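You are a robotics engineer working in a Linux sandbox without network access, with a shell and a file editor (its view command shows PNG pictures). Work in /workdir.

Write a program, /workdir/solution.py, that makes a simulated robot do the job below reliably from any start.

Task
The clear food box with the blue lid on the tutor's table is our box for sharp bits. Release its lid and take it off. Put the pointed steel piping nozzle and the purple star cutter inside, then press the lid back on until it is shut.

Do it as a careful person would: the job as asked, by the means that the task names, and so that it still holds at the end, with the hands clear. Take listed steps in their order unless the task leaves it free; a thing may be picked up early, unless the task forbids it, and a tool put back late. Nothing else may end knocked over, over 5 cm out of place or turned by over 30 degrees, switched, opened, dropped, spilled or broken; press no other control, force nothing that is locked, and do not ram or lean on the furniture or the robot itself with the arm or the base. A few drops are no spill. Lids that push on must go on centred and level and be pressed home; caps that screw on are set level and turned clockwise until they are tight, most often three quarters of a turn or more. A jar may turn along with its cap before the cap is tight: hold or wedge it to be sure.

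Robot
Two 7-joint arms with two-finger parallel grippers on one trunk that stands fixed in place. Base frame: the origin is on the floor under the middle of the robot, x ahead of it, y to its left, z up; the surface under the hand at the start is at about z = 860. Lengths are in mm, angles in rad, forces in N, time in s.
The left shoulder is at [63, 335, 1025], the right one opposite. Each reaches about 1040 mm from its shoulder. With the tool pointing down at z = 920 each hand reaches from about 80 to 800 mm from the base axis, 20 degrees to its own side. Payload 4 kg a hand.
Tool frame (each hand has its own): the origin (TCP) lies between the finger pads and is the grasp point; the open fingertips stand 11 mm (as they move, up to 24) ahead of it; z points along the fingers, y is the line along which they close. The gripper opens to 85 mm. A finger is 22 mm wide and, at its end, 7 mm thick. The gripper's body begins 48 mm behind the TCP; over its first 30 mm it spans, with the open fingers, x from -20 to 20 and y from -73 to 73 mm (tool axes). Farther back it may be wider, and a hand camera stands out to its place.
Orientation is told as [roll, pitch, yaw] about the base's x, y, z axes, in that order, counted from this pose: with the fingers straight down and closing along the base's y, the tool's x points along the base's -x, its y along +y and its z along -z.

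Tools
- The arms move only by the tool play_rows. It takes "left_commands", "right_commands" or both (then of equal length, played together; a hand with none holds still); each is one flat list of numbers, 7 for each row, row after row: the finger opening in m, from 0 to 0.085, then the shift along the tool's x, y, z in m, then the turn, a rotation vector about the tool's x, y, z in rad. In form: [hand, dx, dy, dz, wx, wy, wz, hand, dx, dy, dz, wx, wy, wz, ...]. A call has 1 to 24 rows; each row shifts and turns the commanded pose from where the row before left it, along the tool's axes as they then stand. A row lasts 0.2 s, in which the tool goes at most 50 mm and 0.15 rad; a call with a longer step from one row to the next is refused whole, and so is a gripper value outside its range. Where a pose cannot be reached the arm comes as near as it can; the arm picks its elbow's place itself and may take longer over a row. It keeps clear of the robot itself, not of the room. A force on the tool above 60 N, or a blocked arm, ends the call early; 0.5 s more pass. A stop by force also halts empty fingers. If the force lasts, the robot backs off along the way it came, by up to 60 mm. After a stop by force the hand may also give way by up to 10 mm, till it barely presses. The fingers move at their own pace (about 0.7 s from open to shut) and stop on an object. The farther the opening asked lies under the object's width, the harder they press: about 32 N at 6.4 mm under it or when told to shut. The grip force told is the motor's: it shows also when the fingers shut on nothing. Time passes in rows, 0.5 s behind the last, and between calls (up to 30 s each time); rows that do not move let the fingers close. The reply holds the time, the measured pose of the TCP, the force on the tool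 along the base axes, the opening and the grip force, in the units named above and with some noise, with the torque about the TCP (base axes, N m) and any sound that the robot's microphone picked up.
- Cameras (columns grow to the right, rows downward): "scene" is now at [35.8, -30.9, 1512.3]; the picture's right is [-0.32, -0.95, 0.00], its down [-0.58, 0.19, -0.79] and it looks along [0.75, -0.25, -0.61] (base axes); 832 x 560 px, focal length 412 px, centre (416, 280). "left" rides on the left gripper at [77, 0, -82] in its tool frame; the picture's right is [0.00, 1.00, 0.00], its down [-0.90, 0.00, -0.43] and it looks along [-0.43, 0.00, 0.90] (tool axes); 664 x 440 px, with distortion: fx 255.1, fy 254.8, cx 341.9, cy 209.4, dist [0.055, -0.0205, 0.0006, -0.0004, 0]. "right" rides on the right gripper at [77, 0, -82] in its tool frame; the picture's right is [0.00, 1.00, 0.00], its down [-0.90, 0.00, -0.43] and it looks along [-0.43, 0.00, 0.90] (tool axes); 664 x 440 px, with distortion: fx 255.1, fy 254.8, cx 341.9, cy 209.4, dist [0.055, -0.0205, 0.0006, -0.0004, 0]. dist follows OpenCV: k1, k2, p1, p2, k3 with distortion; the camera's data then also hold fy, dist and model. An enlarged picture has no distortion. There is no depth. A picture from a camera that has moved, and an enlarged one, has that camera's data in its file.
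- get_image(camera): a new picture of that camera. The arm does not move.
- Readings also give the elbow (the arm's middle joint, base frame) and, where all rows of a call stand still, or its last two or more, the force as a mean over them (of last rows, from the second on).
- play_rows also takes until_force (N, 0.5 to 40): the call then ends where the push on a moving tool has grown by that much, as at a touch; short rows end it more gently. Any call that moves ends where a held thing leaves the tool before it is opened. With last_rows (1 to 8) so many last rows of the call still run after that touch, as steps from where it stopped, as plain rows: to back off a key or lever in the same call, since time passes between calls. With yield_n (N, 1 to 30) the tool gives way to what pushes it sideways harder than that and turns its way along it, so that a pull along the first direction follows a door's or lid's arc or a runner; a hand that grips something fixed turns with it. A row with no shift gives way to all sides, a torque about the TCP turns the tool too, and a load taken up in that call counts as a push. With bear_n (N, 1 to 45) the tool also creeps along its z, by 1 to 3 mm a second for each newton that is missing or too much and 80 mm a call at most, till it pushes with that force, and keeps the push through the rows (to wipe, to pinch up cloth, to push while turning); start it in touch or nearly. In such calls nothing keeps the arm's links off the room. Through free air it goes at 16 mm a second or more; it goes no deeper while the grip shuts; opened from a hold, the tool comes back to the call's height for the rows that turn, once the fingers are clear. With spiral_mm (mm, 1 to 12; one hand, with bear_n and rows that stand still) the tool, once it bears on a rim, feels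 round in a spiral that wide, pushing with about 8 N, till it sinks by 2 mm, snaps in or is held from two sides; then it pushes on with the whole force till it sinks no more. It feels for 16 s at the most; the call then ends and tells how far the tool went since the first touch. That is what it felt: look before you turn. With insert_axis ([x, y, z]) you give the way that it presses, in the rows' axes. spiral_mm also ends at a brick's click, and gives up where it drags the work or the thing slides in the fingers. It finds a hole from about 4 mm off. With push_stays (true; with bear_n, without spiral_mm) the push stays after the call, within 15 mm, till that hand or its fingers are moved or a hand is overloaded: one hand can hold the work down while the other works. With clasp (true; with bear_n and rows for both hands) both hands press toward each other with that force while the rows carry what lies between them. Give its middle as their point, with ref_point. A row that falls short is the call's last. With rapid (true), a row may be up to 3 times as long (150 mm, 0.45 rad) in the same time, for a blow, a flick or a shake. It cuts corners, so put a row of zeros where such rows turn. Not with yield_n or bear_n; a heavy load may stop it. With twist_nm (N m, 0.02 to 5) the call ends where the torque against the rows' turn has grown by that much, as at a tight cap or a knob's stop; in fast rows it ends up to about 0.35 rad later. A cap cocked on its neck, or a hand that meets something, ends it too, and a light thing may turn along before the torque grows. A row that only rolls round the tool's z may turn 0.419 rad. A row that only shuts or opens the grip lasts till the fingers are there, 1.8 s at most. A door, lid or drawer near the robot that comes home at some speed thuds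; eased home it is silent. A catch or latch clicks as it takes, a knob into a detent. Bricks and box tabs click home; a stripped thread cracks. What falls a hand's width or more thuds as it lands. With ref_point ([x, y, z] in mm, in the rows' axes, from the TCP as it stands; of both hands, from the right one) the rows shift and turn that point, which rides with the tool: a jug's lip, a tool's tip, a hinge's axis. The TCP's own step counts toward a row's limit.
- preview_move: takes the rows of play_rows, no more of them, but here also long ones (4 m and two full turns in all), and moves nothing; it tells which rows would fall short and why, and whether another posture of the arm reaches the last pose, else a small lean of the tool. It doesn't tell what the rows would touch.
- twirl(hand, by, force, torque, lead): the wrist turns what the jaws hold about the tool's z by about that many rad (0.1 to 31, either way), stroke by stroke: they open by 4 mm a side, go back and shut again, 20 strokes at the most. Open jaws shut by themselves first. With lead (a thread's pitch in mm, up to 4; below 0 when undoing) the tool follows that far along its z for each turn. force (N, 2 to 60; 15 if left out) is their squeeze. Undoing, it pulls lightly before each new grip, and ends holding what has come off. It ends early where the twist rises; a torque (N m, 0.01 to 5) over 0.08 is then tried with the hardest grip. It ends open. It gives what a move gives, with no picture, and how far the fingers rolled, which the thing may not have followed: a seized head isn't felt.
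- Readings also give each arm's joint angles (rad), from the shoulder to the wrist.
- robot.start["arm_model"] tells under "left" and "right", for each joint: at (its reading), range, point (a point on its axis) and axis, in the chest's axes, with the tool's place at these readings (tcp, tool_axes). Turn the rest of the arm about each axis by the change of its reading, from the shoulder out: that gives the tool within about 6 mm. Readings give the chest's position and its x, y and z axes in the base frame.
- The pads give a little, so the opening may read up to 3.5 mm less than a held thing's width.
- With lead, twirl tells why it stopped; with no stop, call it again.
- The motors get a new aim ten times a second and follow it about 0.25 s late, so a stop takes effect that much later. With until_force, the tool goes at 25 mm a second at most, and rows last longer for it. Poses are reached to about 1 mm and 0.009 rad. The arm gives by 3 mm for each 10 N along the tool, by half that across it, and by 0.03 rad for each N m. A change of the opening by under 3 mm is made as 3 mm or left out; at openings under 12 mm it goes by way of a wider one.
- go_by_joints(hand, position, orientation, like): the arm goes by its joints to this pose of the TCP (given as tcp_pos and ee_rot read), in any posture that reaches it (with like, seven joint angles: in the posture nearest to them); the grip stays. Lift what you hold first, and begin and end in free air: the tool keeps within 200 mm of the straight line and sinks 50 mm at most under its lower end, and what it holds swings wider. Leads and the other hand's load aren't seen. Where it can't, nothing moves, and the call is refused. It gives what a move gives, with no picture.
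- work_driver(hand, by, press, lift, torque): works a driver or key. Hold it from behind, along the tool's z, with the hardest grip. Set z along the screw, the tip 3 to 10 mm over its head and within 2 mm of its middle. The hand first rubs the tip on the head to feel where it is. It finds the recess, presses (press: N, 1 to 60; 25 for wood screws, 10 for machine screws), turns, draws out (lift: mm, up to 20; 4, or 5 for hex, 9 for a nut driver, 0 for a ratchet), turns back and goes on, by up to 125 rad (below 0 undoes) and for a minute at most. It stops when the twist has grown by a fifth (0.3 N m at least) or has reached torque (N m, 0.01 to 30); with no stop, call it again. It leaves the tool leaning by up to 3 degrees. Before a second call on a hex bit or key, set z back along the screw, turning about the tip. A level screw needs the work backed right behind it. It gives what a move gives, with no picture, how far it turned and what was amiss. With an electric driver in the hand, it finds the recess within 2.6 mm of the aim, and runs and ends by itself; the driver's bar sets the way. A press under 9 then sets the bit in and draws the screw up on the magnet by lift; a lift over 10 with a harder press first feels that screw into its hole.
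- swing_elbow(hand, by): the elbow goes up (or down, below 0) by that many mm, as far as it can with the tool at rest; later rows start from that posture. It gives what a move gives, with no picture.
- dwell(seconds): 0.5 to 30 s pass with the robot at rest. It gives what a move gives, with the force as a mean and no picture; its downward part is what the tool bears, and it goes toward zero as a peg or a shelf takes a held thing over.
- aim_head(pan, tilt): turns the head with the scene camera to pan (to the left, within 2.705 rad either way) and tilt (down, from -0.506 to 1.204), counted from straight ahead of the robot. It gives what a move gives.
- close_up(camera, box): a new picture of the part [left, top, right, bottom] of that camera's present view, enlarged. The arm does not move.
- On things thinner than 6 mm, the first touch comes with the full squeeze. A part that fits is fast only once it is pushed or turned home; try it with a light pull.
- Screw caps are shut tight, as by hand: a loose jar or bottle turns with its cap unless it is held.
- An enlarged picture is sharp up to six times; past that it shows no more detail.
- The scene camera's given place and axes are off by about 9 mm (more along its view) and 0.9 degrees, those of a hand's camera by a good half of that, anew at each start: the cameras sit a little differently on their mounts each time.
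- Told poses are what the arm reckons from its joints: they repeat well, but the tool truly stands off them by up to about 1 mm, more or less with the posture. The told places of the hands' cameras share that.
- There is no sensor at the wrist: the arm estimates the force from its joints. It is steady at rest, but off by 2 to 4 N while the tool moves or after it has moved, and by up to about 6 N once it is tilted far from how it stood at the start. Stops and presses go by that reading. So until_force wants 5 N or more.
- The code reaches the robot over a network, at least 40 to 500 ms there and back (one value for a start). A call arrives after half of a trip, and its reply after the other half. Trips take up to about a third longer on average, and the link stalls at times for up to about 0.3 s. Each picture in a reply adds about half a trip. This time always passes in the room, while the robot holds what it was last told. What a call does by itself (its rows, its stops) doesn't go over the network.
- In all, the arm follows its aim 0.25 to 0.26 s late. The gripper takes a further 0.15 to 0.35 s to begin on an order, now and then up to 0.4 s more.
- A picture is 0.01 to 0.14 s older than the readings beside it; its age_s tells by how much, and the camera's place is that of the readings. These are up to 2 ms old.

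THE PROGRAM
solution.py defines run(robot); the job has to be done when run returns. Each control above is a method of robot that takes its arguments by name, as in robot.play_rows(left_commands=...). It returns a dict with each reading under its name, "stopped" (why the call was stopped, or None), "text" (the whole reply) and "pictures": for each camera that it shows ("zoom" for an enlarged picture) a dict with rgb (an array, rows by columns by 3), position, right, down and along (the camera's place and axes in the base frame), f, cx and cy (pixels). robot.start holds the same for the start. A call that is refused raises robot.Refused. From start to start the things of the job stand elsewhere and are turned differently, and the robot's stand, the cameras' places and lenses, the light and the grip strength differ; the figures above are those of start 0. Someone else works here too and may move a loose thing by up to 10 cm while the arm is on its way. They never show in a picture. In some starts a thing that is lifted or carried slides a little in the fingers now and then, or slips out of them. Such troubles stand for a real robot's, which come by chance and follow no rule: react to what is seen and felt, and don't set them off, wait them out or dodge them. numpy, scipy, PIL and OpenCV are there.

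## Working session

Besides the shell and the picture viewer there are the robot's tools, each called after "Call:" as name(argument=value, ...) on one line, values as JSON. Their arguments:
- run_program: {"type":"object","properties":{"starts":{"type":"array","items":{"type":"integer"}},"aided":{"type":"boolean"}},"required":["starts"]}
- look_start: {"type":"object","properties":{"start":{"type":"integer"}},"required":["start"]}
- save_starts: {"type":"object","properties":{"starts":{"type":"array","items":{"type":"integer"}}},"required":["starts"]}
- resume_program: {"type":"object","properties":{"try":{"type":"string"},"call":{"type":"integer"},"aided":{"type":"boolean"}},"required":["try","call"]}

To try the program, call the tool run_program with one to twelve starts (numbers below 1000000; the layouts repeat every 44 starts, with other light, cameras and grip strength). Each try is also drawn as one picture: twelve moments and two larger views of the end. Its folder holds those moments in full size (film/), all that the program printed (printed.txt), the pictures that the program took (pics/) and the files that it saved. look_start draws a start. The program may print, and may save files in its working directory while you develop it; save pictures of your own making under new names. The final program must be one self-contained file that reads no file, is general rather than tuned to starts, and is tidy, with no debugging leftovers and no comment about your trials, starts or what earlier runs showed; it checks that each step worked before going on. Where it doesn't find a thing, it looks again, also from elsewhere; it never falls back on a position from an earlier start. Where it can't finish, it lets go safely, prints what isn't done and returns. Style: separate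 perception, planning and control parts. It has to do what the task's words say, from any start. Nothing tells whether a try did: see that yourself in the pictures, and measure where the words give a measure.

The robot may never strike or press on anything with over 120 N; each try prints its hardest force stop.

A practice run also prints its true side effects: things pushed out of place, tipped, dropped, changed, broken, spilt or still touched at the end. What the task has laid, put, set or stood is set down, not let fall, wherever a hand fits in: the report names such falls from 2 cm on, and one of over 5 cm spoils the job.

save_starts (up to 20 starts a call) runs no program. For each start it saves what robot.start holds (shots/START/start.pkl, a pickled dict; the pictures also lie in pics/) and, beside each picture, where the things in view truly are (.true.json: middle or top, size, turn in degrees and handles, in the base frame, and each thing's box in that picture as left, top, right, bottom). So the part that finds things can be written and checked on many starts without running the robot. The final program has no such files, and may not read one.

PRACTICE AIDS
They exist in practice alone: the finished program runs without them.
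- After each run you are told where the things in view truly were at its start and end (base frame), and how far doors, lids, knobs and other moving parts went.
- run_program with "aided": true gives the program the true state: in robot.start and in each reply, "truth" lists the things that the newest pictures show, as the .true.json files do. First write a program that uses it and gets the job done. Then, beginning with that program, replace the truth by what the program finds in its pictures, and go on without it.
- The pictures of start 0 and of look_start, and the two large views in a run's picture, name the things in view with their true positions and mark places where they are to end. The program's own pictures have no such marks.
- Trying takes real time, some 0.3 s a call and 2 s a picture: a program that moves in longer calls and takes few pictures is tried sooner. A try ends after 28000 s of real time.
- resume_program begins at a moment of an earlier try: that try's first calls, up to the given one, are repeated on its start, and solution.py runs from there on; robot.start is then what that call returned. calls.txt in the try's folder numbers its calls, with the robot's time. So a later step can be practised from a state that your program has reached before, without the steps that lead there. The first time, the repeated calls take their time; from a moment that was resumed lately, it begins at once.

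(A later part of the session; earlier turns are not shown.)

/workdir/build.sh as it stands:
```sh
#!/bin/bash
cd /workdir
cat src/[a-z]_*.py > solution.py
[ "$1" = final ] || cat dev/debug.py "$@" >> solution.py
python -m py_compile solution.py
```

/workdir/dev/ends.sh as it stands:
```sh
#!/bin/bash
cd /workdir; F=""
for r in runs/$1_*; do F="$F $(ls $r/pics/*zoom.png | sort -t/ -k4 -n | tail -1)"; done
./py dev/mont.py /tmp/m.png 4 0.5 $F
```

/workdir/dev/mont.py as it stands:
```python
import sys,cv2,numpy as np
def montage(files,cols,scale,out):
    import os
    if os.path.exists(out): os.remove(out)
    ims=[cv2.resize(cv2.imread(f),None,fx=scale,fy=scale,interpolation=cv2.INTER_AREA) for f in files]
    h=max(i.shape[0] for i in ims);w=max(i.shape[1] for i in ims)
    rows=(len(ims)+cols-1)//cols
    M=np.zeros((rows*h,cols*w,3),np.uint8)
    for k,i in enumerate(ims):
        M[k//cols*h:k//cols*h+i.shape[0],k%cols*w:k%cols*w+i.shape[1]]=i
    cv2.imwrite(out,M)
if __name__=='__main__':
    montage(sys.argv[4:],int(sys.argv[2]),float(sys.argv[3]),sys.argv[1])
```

Call:
resume_program(try="071_start3010", call=78)

```text
start 3010: the program ran to its end; ended at 150 s after 7 calls; force stops 0; side effects: none; picture: runs/090_start3010/film.png
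truly, at the start (base frame, mm): food box middle [691.0, -70.0, 890.0], turned 90.0 degrees; used piping nozzle middle [643.0, 198.0, 881.0], turned -157.0 degrees; star cookie cutter middle [746.0, -251.0, 870.0], turned 58.0 degrees; plain cookie middle [471.0, -220.0, 864.0], turned 90.0 degrees; right tutor socket switch middle [272.0, 27.0, 931.0], turned to -7.0 degrees (shut -7.0, open 7.0); left tutor socket switch middle [272.0, -17.0, 931.0], turned to -7.0 degrees (shut -7.0, open 7.0); lid middle [691.0, -70.0, 919.0], turned 90.0 degrees; two-tier marbled cake middle [525.0, 385.0, 991.0], turned 90.0 degrees
truly, at the end (base frame, mm): food box middle [692.0, -69.0, 890.0], turned 89.0 degrees; used piping nozzle middle [643.0, 198.0, 881.0], turned -157.0 degrees; star cookie cutter middle [746.0, -251.0, 870.0], turned 58.0 degrees; lid middle [484.0, 2.0, 878.0], turned 130.0 degrees; left tutor socket switch middle [272.0, -17.0, 931.0], turned to -7.0 degrees (shut -7.0, open 7.0); right tutor socket switch middle [272.0, 27.0, 931.0], turned to -7.0 degrees (shut -7.0, open 7.0); plain cookie middle [471.0, -220.0, 864.0], turned 90.0 degrees
truly, parts that move: right tutor socket switch turns from -7 (shut) to 7 (open) degrees: -7 at the start, -7 to -7 on the way, -7 at the end; left tutor socket switch turns from -7 (shut) to 7 (open) degrees: -7 at the start, -7 to -7 on the way, -7 at the end
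```

Call:
resume_program(try="085_start7008", call=235)

```text
start 7008: the program ran to its end; ended at 417 s after 12 calls; force stops 0; side effects: none; picture: runs/091_start7008/film.png
truly, at the start (base frame, mm): food box middle [630.0, -172.0, 890.0], turned 90.0 degrees; used piping nozzle middle [722.0, -109.0, 881.0], turned -58.0 degrees; star cookie cutter middle [519.0, -235.0, 870.0], turned -143.0 degrees; plain cookie middle [410.0, -322.0, 864.0], turned 90.0 degrees; left tutor socket switch middle [272.0, 33.0, 931.0], turned to -7.0 degrees (shut -7.0, open 7.0); right tutor socket switch middle [272.0, 77.0, 931.0], turned to -7.0 degrees (shut -7.0, open 7.0); lid middle [630.0, -172.0, 919.0], turned 90.0 degrees
truly, at the end (base frame, mm): food box middle [631.0, -171.0, 890.0], turned 89.0 degrees; used piping nozzle middle [722.0, -109.0, 881.0], turned -58.0 degrees; star cookie cutter middle [519.0, -235.0, 870.0], turned -143.0 degrees; left tutor socket switch middle [272.0, 33.0, 931.0], turned to -7.0 degrees (shut -7.0, open 7.0); lid middle [514.0, 17.0, 878.0], turned 110.0 degrees; right tutor socket switch middle [272.0, 77.0, 931.0], turned to -7.0 degrees (shut -7.0, open 7.0); plain cookie middle [410.0, -322.0, 864.0], turned 90.0 degrees
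truly, parts that move: left tutor socket switch turns from -7 (shut) to 7 (open) degrees: -7 at the start, -7 to -7 on the way, -7 at the end; right tutor socket switch turns from -7 (shut) to 7 (open) degrees: -7 at the start, -7 to -7 on the way, -7 at the end
```

```bash
cd /workdir && for r in runs/089* runs/09[01]*; do echo $r; cut -c1-170 $r/log.txt; done
```

```text
runs/089_start3011
   0.0 held left [603.3, 47.5, 949.8] 16.0
 142.1    #1 play l 12 {'until_force': 8.0} [603.6, 47.8, 950.0] [-0.969, 0.003, 1.925] F [-1.8, 2.4, 2.7] M [-0.08, -0.39, -0.63] gap 16.0 STOP stopped in row 3 (left ha
 143.4    #2 play l 13 {'until_force': 8.0} [603.5, 48.0, 949.9] [-0.971, 0.005, 1.919] F [-0.9, 0.9, 2.1] M [0.13, -0.56, -0.09] gap 16.0 STOP stopped in row 3 (left han
 144.9    #3 play l 4 {'until_force': 15.0} [590.8, 43.4, 942.9] [-0.976, 0.005, 1.92] F [-0.6, 1.8, 7.8] M [-0.03, -0.4, -0.13] gap 16.4  
 146.3    #4 play l 4 {'until_force': 15.0} [580.5, 39.4, 925.4] [-0.969, 0.003, 1.916] F [-0.5, 2.0, 5.6] M [0.11, -0.19, -0.15] gap 16.4  
 148.7    #5 play l 1  [580.3, 39.4, 925.2] [-0.972, 0.004, 1.917] F [0.9, 1.6, 1.4] M [0.1, -0.01, -0.09] gap 56.4  
 151.4    #6 play l 10 {'until_force': 10.0} [554.7, 30.3, 898.0] [-0.506, -0.002, 1.913] F [1.2, 0.7, 1.1] M [0.08, -0.07, 0.03] gap 56.4  
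 153.7    #7 play l 8 {'until_force': 10.0} [520.6, 18.7, 898.9] [-0.515, 0.002, 1.913] F [-0.3, 0.7, 1.2] M [0.14, -0.16, -0.35] gap 56.4  
 155.5    #8 play l 6  [485.5, 5.7, 963.9] [-0.522, 0.004, 1.913] F [0.2, 0.1, 1.0] M [0.1, -0.37, 0.09] gap 56.4  
runs/090_start3010
   0.0 held left [485.0, 5.5, 903.1] 16.4
 140.3    #1 play l 13 {'until_force': 8.0} [484.8, 5.1, 903.2] [-0.997, 0.009, 2.274] F [2.1, 2.3, -1.5] M [-0.17, -0.21, -0.31] gap 16.4 STOP stopped in row 3 (left han
 141.4    #2 play l 13 {'until_force': 8.0} [484.6, 4.9, 903.4] [-0.993, 0.011, 2.274] F [3.3, -0.7, -3.5] M [0.13, -0.14, -0.03] gap 16.4 STOP stopped in row 3 (left han
 143.2    #3 play l 2  [485.2, 6.0, 903.1] [-0.986, 0.002, 2.272] F [1.9, 0.0, -4.1] M [0.02, -0.01, 0.0] gap 56.4  
 145.8    #4 play l 10 {'until_force': 10.0} [464.7, -12.3, 899.1] [-0.524, 0.005, 2.271] F [1.9, 2.2, -3.8] M [-0.29, 0.27, -0.15] gap 56.4  
 147.8    #5 play l 7 {'until_force': 10.0} [437.1, -33.7, 898.8] [-0.517, 0.0, 2.271] F [2.8, 1.6, -2.6] M [-0.21, 0.36, -0.07] gap 56.4  
 149.6    #6 play l 6  [408.9, -57.2, 963.6] [-0.517, 0.0, 2.271] F [2.0, 2.3, -4.2] M [-0.2, 0.34, -0.23] gap 56.4  
runs/091_start7008
   0.0 held left [551.8, 24.4, 964.2] 13.7
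 400.5    #1 play l 12 {'until_force': 8.0} [551.3, 24.6, 964.3] [-0.974, 0.009, 1.923] F [0.6, 1.5, 2.6] M [0.14, 0.38, -0.02] gap 13.7 STOP stopped in row 3 (left hand)
 401.8    #2 play l 13 {'until_force': 8.0} [551.4, 24.6, 964.3] [-0.97, 0.009, 1.925] F [0.7, 1.9, 2.2] M [0.04, 0.3, 0.03] gap 13.7 STOP stopped in row 3 (left hand): t
 403.3    #3 play l 4 {'until_force': 15.0} [538.2, 19.9, 963.7] [-0.993, 0.009, 1.92] F [4.8, 2.2, 8.6] M [0.26, 0.02, 0.15] gap 13.7  
 404.7    #4 play l 4 {'until_force': 15.0} [523.0, 14.0, 960.7] [-0.988, 0.009, 1.931] F [1.9, 1.6, 16.9] M [0.75, -0.54, 0.18] gap 14.8  
 406.3    #5 play l 4 {'until_force': 15.0} [506.3, 8.5, 938.1] [-0.937, 0.0, 1.916] F [1.3, -1.0, 4.7] M [0.47, 0.2, 0.37] gap 16.6  
 407.4    #6 play l 2 {'until_force': 15.0} [498.3, 6.1, 935.4] [-0.965, 0.005, 1.927] F [0.4, 0.0, 0.0] M [0.42, 0.11, 0.24] gap 16.6  
 408.6    #7 play l 3 {'until_force': 15.0} [488.4, 0.8, 927.7] [-0.982, 0.007, 1.925] F [1.5, 1.4, 4.6] M [0.62, 0.03, 0.26] gap 16.3  
 410.3    #8 play l 1  [488.4, 0.9, 926.3] [-0.965, 0.01, 1.923] F [0.6, 0.5, 1.5] M [0.17, 0.24, 0.2] gap 55.9  
 412.7    #9 play l 9 {'until_force': 10.0} [462.2, -8.7, 898.3] [-0.523, -0.002, 1.923] F [1.3, -0.1, -0.3] M [0.34, 0.29, 0.28] gap 55.9  
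 415.0    #10 play l 8 {'until_force': 10.0} [429.4, -20.9, 898.2] [-0.523, 0.004, 1.911] F [0.1, 0.3, 1.2] M [0.18, 0.22, 0.18] gap 55.9  
 416.8    #11 play l 6  [393.7, -32.7, 963.1] [-0.523, 0.004, 1.911] F [1.0, 0.4, 0.1] M [0.12, 0.3, -0.08] gap 55.9  
```

```bash
cd /workdir && P=runs/085_start7010/pics; ls $P | grep png | tr '\n' ' '; echo; awk '{printf "%s:%s:%s ", $1,$2,substr($4,1,4)}' runs/085_start7010/calls.txt | cut -c1-6000
```

```text
000_left.png 000_right.png 000_scene.png 006_scene.png 007_scene.png 008_zoom.png 013_left.png 014_zoom.png 017_left.png 018_zoom.png 020_left.png 023_left.png 031_right.png 032_zoom.png 035_right.png 036_zoom.png 038_right.png 041_right.png 045_scene.png 046_zoom.png 048_scene.png 049_scene.png 050_zoom.png 051_zoom.png 052_zoom.png 055_right.png 056_zoom.png 058_right.png 059_zoom.png 070_left.png 071_zoom.png 092_left.png 104_scene.png 105_zoom.png 106_zoom.png 107_zoom.png 108_zoom.png 109_zoom.png 113_left.png 114_zoom.png 116_left.png 117_zoom.png 124_left.png 125_zoom.png 134_left.png 135_zoom.png 136_zoom.png 139_scene.png 140_zoom.png 141_zoom.png 142_zoom.png 143_zoom.png 148_left.png 149_zoom.png 151_left.png 152_zoom.png 162_scene.png 163_zoom.png 164_zoom.png 165_zoom.png 166_zoom.png 171_left.png 172_zoom.png 174_left.png 175_zoom.png 183_left.png 184_zoom.png 192_left.png 193_zoom.png 194_zoom.png 197_scene.png 198_zoom.png 199_zoom.png 200_zoom.png 204_left.png 205_zoom.png 210_left.png 211_zoom.png 218_left.png 225_scene.png 226_zoom.png 227_zoom.png 228_zoom.png 231_right.png 232_zoom.png 237_right.png 238_zoom.png 245_right.png 259_scene.png 260_zoom.png 261_zoom.png 262_zoom.png 266_right.png 267_zoom.png 271_right.png 272_zoom.png 280_right.png 283_right.png 290_right.png 293_right.png 301_scene.png 302_zoom.png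 306_left.png 307_zoom.png 316_scene.png 317_zoom.png 
1:8.8:go_b 2:17.0:go_b 3:18.1:aim_ 4:18.3:get_ 5:19.4:get_ 6:20.1:clos 7:23.4:go_b 8:26.2:go_b 9:27.1:play 10:27.2:get_ 11:27.9:clos 12:32.5:play 13:32.6:get_ 14:33.2:clos 15:34.6:play 16:34.7:get_ 17:39.8:play 18:39.9:get_ 19:43.7:go_b 20:46.5:go_b 21:49.0:go_b 22:51.6:go_b 23:52.4:play 24:52.6:get_ 25:53.2:clos 26:57.8:play 27:57.9:get_ 28:58.5:clos 29:59.9:play 30:60.1:get_ 31:65.1:play 32:65.2:get_ 33:68.4:go_b 34:70.8:go_b 35:71.0:get_ 36:71.6:clos 37:72.9:aim_ 38:73.0:get_ 39:74.1:get_ 40:74.8:clos 41:75.1:clos 42:75.5:clos 43:82.9:go_b 44:83.0:get_ 45:83.6:clos 46:85.3:play 47:85.4:get_ 48:86.0:clos 49:87.0:play 50:87.9:play 51:91.3:play 52:93.2:play 53:94.7:play 54:98.2:go_b 55:102.0:go_b 56:102.1:get_ 57:102.7:clos 58:104.1:play 59:105.0:play 60:107.4:play 61:108.7:play 62:109.7:play 63:110.8:play 64:112.0:play 65:113.8:play 66:115.1:play 67:116.5:play 68:118.6:play 69:119.8:play 70:123.3:play 71:124.7:play 72:131.5:go_b 73:131.6:get_ 74:133.0:play 75:136.8:play 76:140.1:play 77:142.5:play 78:144.1:play 79:146.8:play 80:149.4:play 81:152.7:go_b 82:155.8:go_b 83:156.0:get_ 84:156.7:clos 85:157.0:clos 86:157.7:clos 87:159.0:clos 88:159.4:clos 89:165.6:play 90:168.9:go_b 91:169.0:get_ 92:169.3:clos 93:171.7:play 94:171.8:get_ 95:172.1:clos 96:173.1:play 97:175.7:play 98:177.2:play 99:179.0:play 100:181.7:play 101:181.8:get_ 102:182.5:clos 103:184.5:play 104:185.3:play 105:188.8:play 106:191.2:play 107:192.7:play 108:196.9:play 109:197.0:get_ 110:197.7:clos 111:198.9:clos 112:201.7:go_b 113:204.4:go_b 114:204.5:get_ 115:205.2:clos 116:205.5:clos 117:206.2:clos 118:207.4:clos 119:213.1:play 120:216.0:go_b 121:218.8:go_b 122:218.9:get_ 123:219.2:clos 124:220.9:play 125:221.0:get_ 126:221.3:clos 127:222.3:play 128:225.2:play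 129:226.9:play 130:228.6:play 131:232.0:play 132:233.1:play 133:235.9:go_b 134:238.6:go_b 135:238.8:get_ 136:239.5:clos 137:239.7:clos 138:240.4:clos 139:241.7:clos 140:246.8:play 141:250.3:go_b 142:253.1:go_b 143:253.2:get_ 144:253.5:clos 145:255.9:play 146:256.1:get_ 147:256.3:clos 148:257.4:play 149:260.0:play 150:261.8:play 151:263.6:play 152:269.1:play 153:270.7:play 154:270.8:get_ 155:271.5:clos 156:273.4:play 157:274.2:play 158:277.7:play 159:280.1:play 160:281.4:play 161:285.7:play 162:285.9:get_ 163:286.5:clos 164:287.8:clos 165:290.3:go_b 166:292.4:go_b 167:292.5:get_ 168:293.3:clos 169:293.6:clos 170:294.2:clos 171:296.9:play 172:299.2:go_b 173:301.6:go_b 174:301.8:get_ 175:302.4:clos 176:305.4:play 177:307.9:go_b 178:310.4:go_b 179:310.6:get_ 180:311.2:clos 181:313.2:play 182:314.1:play 183:315.3:play 184:318.8:play 185:320.2:play 186:321.4:play 187:321.6:get_ 188:323.5:play 189:326.7:play 190:328.0:play 191:331.1:go_b 192:334.1:go_b 193:334.2:get_ 194:334.9:clos 195:335.2:clos 196:335.9:clos 197:339.7:go_b 198:342.4:go_b 199:342.6:get_ 200:343.2:clos 201:345.7:play 202:349.2:go_b 203:352.7:go_b 204:352.9:get_ 205:353.5:clos 206:355.5:play 207:356.4:play 208:357.8:play 209:361.2:play 210:362.5:play 211:363.7:play 212:363.9:get_ 213:365.7:play 214:369.4:play 215:372.0:play 216:373.3:play 217:376.7:play 218:382.4:play 219:383.3:play 220:386.8:play 221:387.8:play 222:390.8:go_b 223:393.8:go_b 224:393.9:get_ 225:394.6:clos 226:394.9:clos 227:395.5:clos 228:398.6:play 229:401.4:go_b 230:404.0:go_b 231:404.1:get_ 232:404.8:clos 233:407.4:play 234:410.1:go_b 235:412.6:go_b 236:412.8:get_ 237:413.3:clos 238:415.4:play 239:416.2:play 240:417.4:play 241:420.9:play 242:422.1:play 243:423.4:play 244:423.5:get_ 245:425.4:play 246:428.8:play 247:429.0:get_ 248:430.4:play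 249:431.2:play 250:433.5:play 251:435.5:play 252:437.6:play 253:437.7:get_ 254:443.3:play 255:444.6:play 256:444.7:get_ 257:445.7:play 258:446.9:play 259:448.1:play 260:450.2:play 261:452.1:play 262:455.1:go_b 263:458.0:go_b 264:458.1:get_ 265:458.9:clos 266:461.0:play 267:463.3:go_b 268:465.4:go_b 269:465.5:get_ 270:466.1:clos 271:468.0:play 272:469.9:play 273:474.3:play 274:475.7:play 275:477.6:play 276:480.5:go_b 277:482.6:go_b 278:482.7:get_ 279:483.4:clos 
```

View /workdir/runs/085_start7010/film.png

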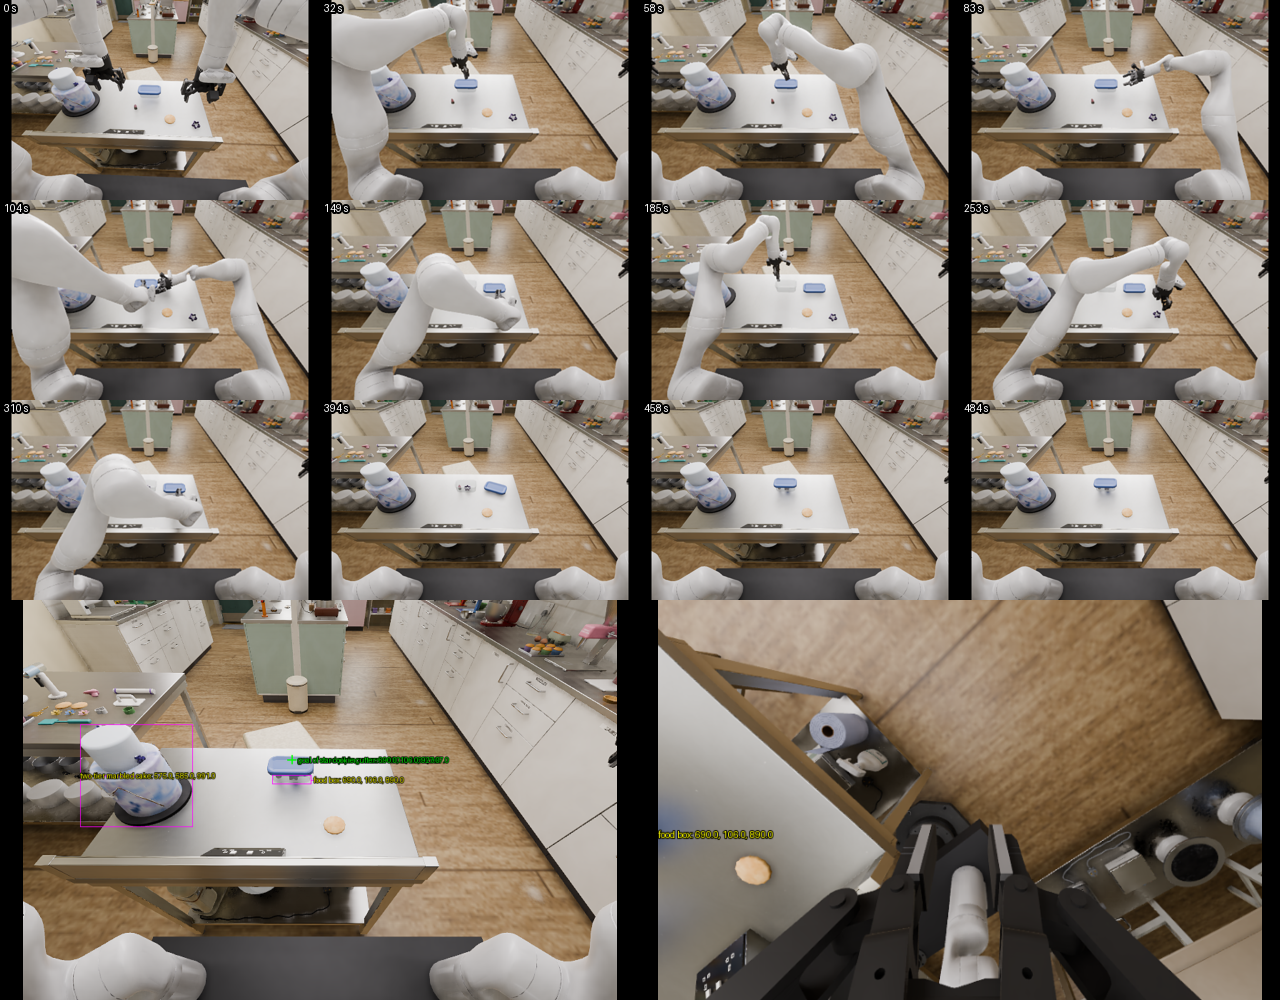

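```bash
cd /workdir && cat /tmp/att.py && ./build.sh /tmp/att.py
```

```text
ATTEMPTS = 14
```

Call:
run_program(starts=[7008,9000,9001,9002,9003,9004,9005,9006,9007,9008,9009,9010])

```text
start 7008: the program ran to its end; ended at 344 s after 207 calls; force stops 0; side effects: none; picture: runs/092_start7008/film.png
truly, at the start (base frame, mm): food box middle [630.0, -172.0, 890.0], turned 90.0 degrees; used piping nozzle middle [722.0, -109.0, 881.0], turned -58.0 degrees; star cookie cutter middle [519.0, -235.0, 870.0], turned -143.0 degrees; plain cookie middle [410.0, -322.0, 864.0], turned 90.0 degrees; left tutor socket switch middle [272.0, 33.0, 931.0], turned to -7.0 degrees (shut -7.0, open 7.0); right tutor socket switch middle [272.0, 77.0, 931.0], turned to -7.0 degrees (shut -7.0, open 7.0); lid middle [630.0, -172.0, 919.0], turned 90.0 degrees
truly, at the end (base frame, mm): food box middle [640.0, -169.0, 890.0], turned 89.0 degrees; used piping nozzle middle [640.0, -116.0, 885.0], turned 13.0 degrees; star cookie cutter middle [635.0, -187.0, 874.0], turned -145.0 degrees; two-tier marbled cake middle [525.0, 435.0, 991.0], turned 90.0 degrees; plain cookie middle [410.0, -322.0, 864.0], turned 90.0 degrees
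truly, parts that move: left tutor socket switch turns from -7 (shut) to 7 (open) degrees: -7 at the start, -7 to -7 on the way, -7 at the end; right tutor socket switch turns from -7 (shut) to 7 (open) degrees: -7 at the start, -7 to -7 on the way, -7 at the end
Done: both sharp bits are in the shut box.

start 9000: the program ran to its end; ended at 460 s after 243 calls; force stops 0; side effects: none; picture: runs/092_start9000/film.png
truly, at the start (base frame, mm): food box middle [662.0, 80.0, 890.0], turned 90.0 degrees; used piping nozzle middle [486.0, 224.0, 881.0], turned -143.0 degrees; star cookie cutter middle [734.0, -235.0, 870.0], turned 28.0 degrees; right tutor socket switch middle [272.0, 177.0, 931.0], turned to -7.0 degrees (shut -7.0, open 7.0); left tutor socket switch middle [272.0, 133.0, 931.0], turned to -7.0 degrees (shut -7.0, open 7.0); plain cookie middle [442.0, -70.0, 864.0], turned 90.0 degrees; lid middle [662.0, 80.0, 919.0], turned 90.0 degrees
truly, at the end (base frame, mm): food box middle [672.0, 87.0, 890.0], turned 90.0 degrees; used piping nozzle middle [672.0, 138.0, 885.0], turned -154.0 degrees; star cookie cutter middle [675.0, 81.0, 874.0], turned 7.0 degrees; two-tier marbled cake middle [525.0, 535.0, 991.0], turned 90.0 degrees
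truly, parts that move: right tutor socket switch turns from -7 (shut) to 7 (open) degrees: -7 at the start, -7 to -7 on the way, -7 at the end; left tutor socket switch turns from -7 (shut) to 7 (open) degrees: -7 at the start, -7 to -7 on the way, -7 at the end
Trouble: the left hand lost what it held.
Done: both sharp bits are in the shut box.

start 9001: the program ran to its end; ended at 414 s after 219 calls; force stops 0; side effects: none; picture: runs/092_start9001/film.png
truly, at the start (base frame, mm): food box middle [630.0, -128.0, 890.0], turned 90.0 degrees; used piping nozzle middle [575.0, 98.0, 881.0], turned -176.0 degrees; star cookie cutter middle [519.0, -232.0, 870.0], turned -37.0 degrees; right tutor socket switch middle [272.0, 77.0, 931.0], turned to -7.0 degrees (shut -7.0, open 7.0); left tutor socket switch middle [272.0, 33.0, 931.0], turned to -7.0 degrees (shut -7.0, open 7.0); plain cookie middle [410.0, -278.0, 864.0], turned 90.0 degrees; lid middle [630.0, -128.0, 919.0], turned 90.0 degrees
truly, at the end (base frame, mm): food box middle [640.0, -125.0, 890.0], turned 87.0 degrees; used piping nozzle middle [641.0, -74.0, 885.0], turned 168.0 degrees; star cookie cutter middle [643.0, -142.0, 874.0], turned -27.0 degrees; two-tier marbled cake middle [525.0, 435.0, 991.0], turned 90.0 degrees
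truly, parts that move: right tutor socket switch turns from -7 (shut) to 7 (open) degrees: -7 at the start, -7 to -7 on the way, -7 at the end; left tutor socket switch turns from -7 (shut) to 7 (open) degrees: -7 at the start, -7 to -7 on the way, -7 at the end
Trouble: the right hand does not see the nozzle.
Done: both sharp bits are in the shut box.

start 9002: the program ran to its end; ended at 326 s after 196 calls; force stops 0; side effects: none; picture: runs/092_start9002/film.png
truly, at the start (base frame, mm): food box middle [590.0, -20.0, 890.0], turned 90.0 degrees; used piping nozzle middle [500.0, 176.0, 881.0], turned -174.0 degrees; star cookie cutter middle [562.0, -327.0, 870.0], turned -102.0 degrees; right tutor socket switch middle [272.0, 77.0, 931.0], turned to -7.0 degrees (shut -7.0, open 7.0); left tutor socket switch middle [272.0, 33.0, 931.0], turned to -7.0 degrees (shut -7.0, open 7.0); two-tier marbled cake middle [525.0, 435.0, 991.0], turned 90.0 degrees; lid middle [590.0, -20.0, 919.0], turned 90.0 degrees; plain cookie middle [370.0, -170.0, 864.0], turned 90.0 degrees
truly, at the end (base frame, mm): food box middle [598.0, -17.0, 890.0], turned 90.0 degrees; used piping nozzle middle [598.0, 35.0, 885.0], turned 177.0 degrees; star cookie cutter middle [599.0, -34.0, 874.0], turned -101.0 degrees; two-tier marbled cake middle [525.0, 435.0, 991.0], turned 90.0 degrees
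truly, parts that move: right tutor socket switch turns from -7 (shut) to 7 (open) degrees: -7 at the start, -7 to -7 on the way, -7 at the end; left tutor socket switch turns from -7 (shut) to 7 (open) degrees: -7 at the start, -7 to -7 on the way, -7 at the end
Done: both sharp bits are in the shut box.

start 9003: the program ran to its end; ended at 330 s after 195 calls; force stops 0; side effects: none; picture: runs/092_start9003/film.png
truly, at the start (base frame, mm): food box middle [680.0, -162.0, 890.0], turned 90.0 degrees; used piping nozzle middle [696.0, -20.0, 881.0], turned 172.0 degrees; star cookie cutter middle [572.0, -187.0, 870.0], turned 59.0 degrees; right tutor socket switch middle [322.0, 77.0, 931.0], turned to -7.0 degrees (shut -7.0, open 7.0); left tutor socket switch middle [322.0, 33.0, 931.0], turned to -7.0 degrees (shut -7.0, open 7.0); plain cookie middle [460.0, -312.0, 864.0], turned 90.0 degrees; lid middle [680.0, -162.0, 919.0], turned 90.0 degrees
truly, at the end (base frame, mm): food box middle [692.0, -156.0, 890.0], turned 90.0 degrees; used piping nozzle middle [694.0, -106.0, 885.0], turned -157.0 degrees; star cookie cutter middle [696.0, -170.0, 874.0], turned 45.0 degrees; two-tier marbled cake middle [575.0, 435.0, 991.0], turned 90.0 degrees
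truly, parts that move: right tutor socket switch turns from -7 (shut) to 7 (open) degrees: -7 at the start, -7 to -7 on the way, -7 at the end; left tutor socket switch turns from -7 (shut) to 7 (open) degrees: -7 at the start, -7 to -7 on the way, -7 at the end
Done: both sharp bits are in the shut box.

start 9004: the program ran to its end; ended at 385 s after 200 calls; force stops 0; side effects: none; picture: runs/092_start9004/film.png
truly, at the start (base frame, mm): food box middle [630.0, -178.0, 890.0], turned 90.0 degrees; used piping nozzle middle [479.0, 168.0, 881.0], turned 133.0 degrees; star cookie cutter middle [736.0, -300.0, 870.0], turned -52.0 degrees; right tutor socket switch middle [272.0, 77.0, 931.0], turned to -7.0 degrees (shut -7.0, open 7.0); left tutor socket switch middle [272.0, 33.0, 931.0], turned to -7.0 degrees (shut -7.0, open 7.0); plain cookie middle [410.0, -328.0, 864.0], turned 90.0 degrees; two-tier marbled cake middle [525.0, 435.0, 991.0], turned 90.0 degrees; lid middle [630.0, -178.0, 919.0], turned 90.0 degrees
truly, at the end (base frame, mm): food box middle [642.0, -171.0, 890.0], turned 89.0 degrees; used piping nozzle middle [643.0, -122.0, 885.0], turned 144.0 degrees; star cookie cutter middle [644.0, -182.0, 874.0], turned -74.0 degrees; two-tier marbled cake middle [525.0, 435.0, 991.0], turned 90.0 degrees; plain cookie middle [410.0, -328.0, 864.0], turned 90.0 degrees
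truly, parts that move: right tutor socket switch turns from -7 (shut) to 7 (open) degrees: -7 at the start, -7 to -7 on the way, -7 at the end; left tutor socket switch turns from -7 (shut) to 7 (open) degrees: -7 at the start, -7 to -7 on the way, -7 at the end
Done: both sharp bits are in the shut box.

start 9005: the program ran to its end; ended at 357 s after 218 calls; force stops 0; side effects: none; picture: runs/092_start9005/film.png
truly, at the start (base frame, mm): food box middle [630.0, 21.0, 890.0], turned 90.0 degrees; used piping nozzle middle [786.0, 307.0, 881.0], turned -30.0 degrees; star cookie cutter middle [525.0, -251.0, 870.0], turned 48.0 degrees; plain cookie middle [410.0, -129.0, 864.0], turned 90.0 degrees; right tutor socket switch middle [272.0, 177.0, 931.0], turned to -7.0 degrees (shut -7.0, open 7.0); left tutor socket switch middle [272.0, 133.0, 931.0], turned to -7.0 degrees (shut -7.0, open 7.0); lid middle [630.0, 21.0, 919.0], turned 90.0 degrees; two-tier marbled cake middle [525.0, 535.0, 991.0], turned 90.0 degrees
truly, at the end (base frame, mm): food box middle [642.0, 27.0, 890.0], turned 89.0 degrees; used piping nozzle middle [641.0, -24.0, 885.0], turned -119.0 degrees; star cookie cutter middle [643.0, 37.0, 874.0], turned 71.0 degrees; two-tier marbled cake middle [525.0, 535.0, 991.0], turned 90.0 degrees
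truly, parts that move: right tutor socket switch turns from -7 (shut) to 7 (open) degrees: -7 at the start, -7 to -7 on the way, -7 at the end; left tutor socket switch turns from -7 (shut) to 7 (open) degrees: -7 at the start, -7 to -7 on the way, -7 at the end
Trouble: the left hand does not see the lid.
Done: both sharp bits are in the shut box.

start 9006: the program ran to its end; ended at 363 s after 222 calls; force stops 0; side effects: none; picture: runs/092_start9006/film.png
truly, at the start (base frame, mm): food box middle [596.0, -20.0, 890.0], turned 90.0 degrees; used piping nozzle middle [403.0, 251.0, 881.0], turned 33.0 degrees; star cookie cutter middle [531.0, -420.0, 870.0], turned 87.0 degrees; right tutor socket switch middle [272.0, 77.0, 931.0], turned to -7.0 degrees (shut -7.0, open 7.0); plain cookie middle [376.0, -170.0, 864.0], turned 90.0 degrees; left tutor socket switch middle [272.0, 33.0, 931.0], turned to -7.0 degrees (shut -7.0, open 7.0); two-tier marbled cake middle [525.0, 435.0, 991.0], turned 90.0 degrees; lid middle [596.0, -20.0, 919.0], turned 90.0 degrees
truly, at the end (base frame, mm): food box middle [604.0, -16.0, 890.0], turned 89.0 degrees; used piping nozzle middle [604.0, 35.0, 885.0], turned 15.0 degrees; star cookie cutter middle [603.0, -29.0, 874.0], turned 118.0 degrees; two-tier marbled cake middle [525.0, 435.0, 991.0], turned 90.0 degrees
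truly, parts that move: right tutor socket switch turns from -7 (shut) to 7 (open) degrees: -7 at the start, -7 to -7 on the way, -7 at the end; left tutor socket switch turns from -7 (shut) to 7 (open) degrees: -7 at the start, -7 to -7 on the way, -7 at the end; tutor mixer head turns from 0 (shut) to 45 (open) degrees: -0 at the start, -0 to -0 on the way, -0 at the end
Trouble: the left hand lost what it held.
Done: both sharp bits are in the shut box.

start 9007: the program ran to its end; ended at 436 s after 241 calls; force stops 0; side effects: none; picture: runs/092_start9007/film.png
truly, at the start (base frame, mm): food box middle [630.0, -139.0, 890.0], turned 90.0 degrees; used piping nozzle middle [408.0, 162.0, 881.0], turned 145.0 degrees; star cookie cutter middle [438.0, -371.0, 870.0], turned -72.0 degrees; right tutor socket switch middle [272.0, 127.0, 931.0], turned to -7.0 degrees (shut -7.0, open 7.0); left tutor socket switch middle [272.0, 83.0, 931.0], turned to -7.0 degrees (shut -7.0, open 7.0); plain cookie middle [410.0, -289.0, 864.0], turned 90.0 degrees; lid middle [630.0, -139.0, 919.0], turned 90.0 degrees; two-tier marbled cake middle [525.0, 485.0, 991.0], turned 90.0 degrees
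truly, at the end (base frame, mm): food box middle [636.0, -138.0, 890.0], turned 90.0 degrees; used piping nozzle middle [634.0, -89.0, 885.0], turned 133.0 degrees; star cookie cutter middle [641.0, -153.0, 874.0], turned -4.0 degrees; two-tier marbled cake middle [525.0, 485.0, 991.0], turned 90.0 degrees
truly, parts that move: right tutor socket switch turns from -7 (shut) to 7 (open) degrees: -7 at the start, -7 to -7 on the way, -7 at the end; left tutor socket switch turns from -7 (shut) to 7 (open) degrees: -7 at the start, -7 to -7 on the way, -7 at the end
Trouble: the left hand lost what it held.
Done: both sharp bits are in the shut box.

start 9008: the program ran to its end; ended at 362 s after 219 calls; force stops 0; side effects: none; picture: runs/092_start9008/film.png
truly, at the start (base frame, mm): food box middle [680.0, 27.0, 890.0], turned 90.0 degrees; used piping nozzle middle [554.0, 6.0, 881.0], turned -135.0 degrees; star cookie cutter middle [658.0, -310.0, 870.0], turned -54.0 degrees; right tutor socket switch middle [322.0, 77.0, 931.0], turned to -7.0 degrees (shut -7.0, open 7.0); left tutor socket switch middle [322.0, 33.0, 931.0], turned to -7.0 degrees (shut -7.0, open 7.0); plain cookie middle [460.0, -123.0, 864.0], turned 90.0 degrees; lid middle [680.0, 27.0, 919.0], turned 90.0 degrees; two-tier marbled cake middle [575.0, 435.0, 991.0], turned 90.0 degrees
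truly, at the end (base frame, mm): food box middle [689.0, 33.0, 890.0], turned 88.0 degrees; used piping nozzle middle [688.0, -19.0, 885.0], turned -142.0 degrees; star cookie cutter middle [690.0, 38.0, 874.0], turned -83.0 degrees; two-tier marbled cake middle [575.0, 435.0, 991.0], turned 90.0 degrees
truly, parts that move: right tutor socket switch turns from -7 (shut) to 7 (open) degrees: -7 at the start, -7 to -7 on the way, -7 at the end; left tutor socket switch turns from -7 (shut) to 7 (open) degrees: -7 at the start, -7 to -7 on the way, -7 at the end
Trouble: the left hand lost what it held.
Done: both sharp bits are in the shut box.

start 9009: the program ran to its end; ended at 334 s after 203 calls; force stops 0; side effects: none; picture: runs/092_start9009/film.png
truly, at the start (base frame, mm): food box middle [630.0, -222.0, 890.0], turned 90.0 degrees; used piping nozzle middle [498.0, -17.0, 881.0], turned -6.0 degrees; star cookie cutter middle [733.0, -474.0, 870.0], turned -177.0 degrees; right tutor socket switch middle [272.0, 27.0, 931.0], turned to -7.0 degrees (shut -7.0, open 7.0); left tutor socket switch middle [272.0, -17.0, 931.0], turned to -7.0 degrees (shut -7.0, open 7.0); plain cookie middle [410.0, -372.0, 864.0], turned 90.0 degrees; lid middle [630.0, -222.0, 919.0], turned 90.0 degrees; two-tier marbled cake middle [525.0, 385.0, 991.0], turned 90.0 degrees
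truly, at the end (base frame, mm): food box middle [644.0, -212.0, 890.0], turned 90.0 degrees; used piping nozzle middle [644.0, -162.0, 885.0], turned -19.0 degrees; star cookie cutter middle [643.0, -220.0, 874.0], turned -144.0 degrees; two-tier marbled cake middle [525.0, 385.0, 991.0], turned 90.0 degrees; plain cookie middle [410.0, -372.0, 864.0], turned 90.0 degrees
truly, parts that move: right tutor socket switch turns from -7 (shut) to 7 (open) degrees: -7 at the start, -7 to -7 on the way, -7 at the end; left tutor socket switch turns from -7 (shut) to 7 (open) degrees: -7 at the start, -7 to -7 on the way, -7 at the end
Done: both sharp bits are in the shut box.

start 9010: the program ran to its end; ended at 353 s after 199 calls; force stops 0; side effects: none; picture: runs/092_start9010/film.png
truly, at the start (base frame, mm): food box middle [645.0, 30.0, 890.0], turned 90.0 degrees; used piping nozzle middle [446.0, 123.0, 881.0], turned 88.0 degrees; star cookie cutter middle [537.0, -280.0, 870.0], turned -45.0 degrees; right tutor socket switch middle [322.0, 127.0, 931.0], turned to -7.0 degrees (shut -7.0, open 7.0); left tutor socket switch middle [322.0, 83.0, 931.0], turned to -7.0 degrees (shut -7.0, open 7.0); plain cookie middle [425.0, -120.0, 864.0], turned 90.0 degrees; lid middle [645.0, 30.0, 919.0], turned 90.0 degrees
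truly, at the end (base frame, mm): food box middle [653.0, 36.0, 890.0], turned 87.0 degrees; used piping nozzle middle [656.0, 88.0, 885.0], turned 96.0 degrees; star cookie cutter middle [655.0, 27.0, 874.0], turned -74.0 degrees; two-tier marbled cake middle [575.0, 485.0, 991.0], turned 90.0 degrees
truly, parts that move: right tutor socket switch turns from -7 (shut) to 7 (open) degrees: -7 at the start, -7 to -7 on the way, -7 at the end; left tutor socket switch turns from -7 (shut) to 7 (open) degrees: -7 at the start, -7 to -7 on the way, -7 at the end
Done: both sharp bits are in the shut box.
```

```bash
cd /workdir && dev/ends.sh 092; for s in 9000 9001 9005 9006 9007 9008; do echo == $s; grep -B7 -A1 "PRINT Trouble" runs/092_start$s/log.txt | cut -c1-190; done; grep -c '>> park_lid' runs/092*/log.txt | grep -v ':0'
```

```text
== 9000
 303.5    #160 play l 4  [471.2, -204.5, 891.0] [-0.974, 0.002, 1.812] F [1.6, -1.4, -1.0] M [0.22, 0.08, -0.11] gap 29.0  
 307.1    #161 play l 14  [489.6, -199.8, 891.0] [-0.969, 0.0, 1.805] F [-1.6, -1.3, 0.7] M [0.1, 0.16, 0.1] gap 29.0  
 308.5    #162 play l 1  [490.7, -199.6, 889.4] [-0.969, 0.0, 1.805] F [0.2, -0.7, -2.7] M [0.21, -0.04, 0.03] gap 20.3  
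 310.0    #163 play l 3  [490.8, -200.1, 902.4] [-0.969, 0.0, 1.805] F [0.4, -0.7, -4.9] M [0.2, -0.44, -0.09] gap 20.3  
 310.0  =  in hand [ 0.5 -0.  -0.2 -0.   0.4  0. ] (547.6 -187.1 883.3 y-76.6 t0.4) None
 312.4    #165 play l 5  [490.3, -199.0, 963.8] [-0.969, 0.0, 1.805] F [0.6, -1.6, -2.1] M [0.35, -0.12, 0.06] gap 20.3  
 314.4    #166 play l 20  [525.0, -103.8, 961.9] [-1.06, 0.012, 1.719] F [-0.9, -0.8, -2.8] M [0.36, -0.27, -0.07] gap 0.0 STOP stopped in row 7 (left hand): the held thing left the tool; th
 314.4 PRINT Trouble: the left hand lost what it held.
 314.4 >> let_go #166
== 9001
 184.1    #92 play r 1  [358.0, -579.1, 1221.4] [0.002, 0.143, 2.445] F [0.5, -0.8, 0.1] M [0.08, 0.0, -0.1] gap 38.4  
 187.0    #93 go_b r 0  [597.6, -327.9, 1135.4] [0.08, 0.115, -2.497] F [-1.1, -0.6, 0.1] M [0.17, -0.05, -0.1] gap 38.4  
 190.0    #94 go_b r 0  [568.7, 85.4, 1004.7] [0.121, 0.089, -1.191] F [-1.3, 0.2, 0.2] M [0.08, -0.13, 0.0] gap 38.4  
 190.0  -  plan right cost 1.5 (630.9 -75.6 864.0 y89.1 t0.0) [0.65, 0.79, -0.0, 0.81, -0.06, 1.4, 1.3] [0.66, 0.79, 0.01, 0.81, -0.06, 1.4, 1.3]
 190.0  =  nozzle right (574.5 97.3 860.0 y0.0 t0.0)  truth None
 193.4    #97 play r 8  [569.4, 86.5, 955.4] [-0.009, 0.15, -2.091] F [-2.2, -0.2, 0.7] M [-0.05, -0.33, -0.05] gap 38.4  
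 193.4  =  nozzle right False  truth None
 193.4 PRINT Trouble: the right hand does not see the nozzle.
 193.4 >> let_go #98
== 9005
 243.0  =  box left (631.6 24.0 860.0 y88.9 t0.0)  truth None
 243.0 >> take_lid #151
 246.3    #152 play l 1  [589.8, 23.2, 1012.4] [0.002, 0.42, -3.138] F [-0.8, 0.3, -0.5] M [-0.04, -0.39, -0.05] gap 29.1  
 249.2    #153 go_b l 0  [450.2, 127.7, 932.8] [-0.971, 0.004, 2.272] F [0.6, -0.9, -0.4] M [0.22, -0.11, -0.1] gap 29.1  
 249.2  -  plan left cost 2.3 (631.6 24.0 913.0 y-91.1 t0.0) [1.08, 0.61, -0.0, 1.94, 1.05, 1.19, -0.94] [1.08, 0.61, 0.0, 1.94, 1.06, 1.18, -0.95]
 249.2       fit lid [0.29, 0.28, 0.36]
 249.2  =  lid left False  truth None
 249.2 PRINT Trouble: the left hand does not see the lid.
 249.2 >> let_go #154
== 9006
 171.0       icing [454.7 247.6 883.9] 0.1
 171.0  =  nozzle left (454.6 247.4 860.0 y0.0 t0.0)  truth None
 172.2    #102 play l 1  [454.7, 246.9, 956.4] [-0.003, -0.002, 1.745] F [0.4, 1.3, 1.1] M [-0.2, 0.06, 0.04] gap 38.1  
 175.0    #103 play l 11 {'until_force': 8.0} [454.2, 247.3, 906.1] [0.002, 0.005, 1.747] F [-0.6, 0.2, 0.5] M [0.08, -0.03, 0.11] gap 38.1  
 176.4    #104 play l 1  [454.1, 247.2, 906.1] [0.002, 0.005, 1.745] F [-0.6, 0.2, 0.5] M [0.1, -0.03, 0.11] gap 13.9  
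 178.2    #105 play l 6  [454.6, 247.0, 990.2] [0.002, -0.002, 1.747] F [-0.2, 1.8, -0.8] M [-0.14, 0.02, -0.15] gap 13.9  
 181.4    #106 play l 18  [560.7, 84.7, 989.5] [0.002, -0.004, 1.608] F [-1.0, 1.6, 1.9] M [-0.12, -0.12, -0.01] gap 0.0 STOP stopped in row 14 (left hand): the held thing left the tool; the
 181.4 PRINT Trouble: the left hand lost what it held.
 181.4 >> let_go #106
== 9007
 298.1    #167 play l 1  [526.4, 40.2, 895.0] [-0.967, 0.0, 1.908] F [1.1, -1.2, 1.6] M [0.1, 0.23, 0.33] gap 29.1  
 299.6    #168 play l 4  [526.5, 39.9, 891.3] [-0.975, 0.002, 1.916] F [1.1, -1.5, 4.2] M [0.1, 0.3, 0.31] gap 29.1  
 303.0    #169 play l 14  [544.9, 46.2, 891.6] [-0.965, 0.0, 1.911] F [-1.0, -1.7, 4.6] M [-0.05, 0.3, 0.17] gap 29.1  
 304.5    #170 play l 1  [546.0, 47.2, 890.0] [-0.965, 0.0, 1.911] F [1.4, -1.6, 0.2] M [0.03, 0.14, 0.22] gap 20.4  
 305.8    #171 play l 3  [546.0, 47.2, 902.0] [-0.965, 0.0, 1.911] F [1.8, -1.3, 0.2] M [-0.01, 0.11, 0.31] gap 20.4  
 305.8  =  in hand [-0.7  0.4  0.6  0.6  0.8  0. ] (601.0 67.4 883.4 y-70.5 t0.8) None
 308.1    #173 play l 5  [545.6, 46.2, 964.3] [-0.965, 0.0, 1.911] F [1.3, -1.2, 0.5] M [0.14, 0.15, 0.15] gap 0.0 STOP stopped in row 5 (left hand): the held thing left the tool; the comman
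 308.1 PRINT Trouble: the left hand lost what it held.
 308.1 >> let_go #173
== 9008
  84.1       icing [553.8   6.8 885. ] 0.0
  84.1  =  nozzle left (553.6 6.8 860.0 y0.0 t0.0)  truth None
  85.4    #51 play l 1  [553.1, 6.7, 956.8] [-0.002, 0.002, 3.142] F [-1.4, -1.4, 1.0] M [0.18, -0.24, 0.07] gap 38.1  
  88.2    #52 play l 11 {'until_force': 8.0} [553.6, 6.8, 906.4] [0.005, 0.0, 3.141] F [-0.6, -0.3, 1.4] M [0.09, -0.19, 0.18] gap 38.1  
  89.6    #53 play l 1  [553.5, 6.9, 906.1] [0.005, 0.0, 3.14] F [-0.5, -0.1, 1.2] M [0.04, -0.21, 0.17] gap 15.1  
  91.5    #54 play l 6  [553.8, 6.6, 991.1] [-0.001, 0.003, 3.141] F [0.2, 0.0, 0.8] M [-0.07, -0.16, -0.16] gap 15.1  
  93.2    #55 play l 6  [512.3, -53.7, 989.6] [-0.003, -0.003, 3.14] F [0.3, -0.6, 1.4] M [0.12, 0.05, 0.08] gap 0.0 STOP stopped in row 6 (left hand): the held thing left the tool; the comm
  93.2 PRINT Trouble: the left hand lost what it held.
  93.2 >> let_go #55
```

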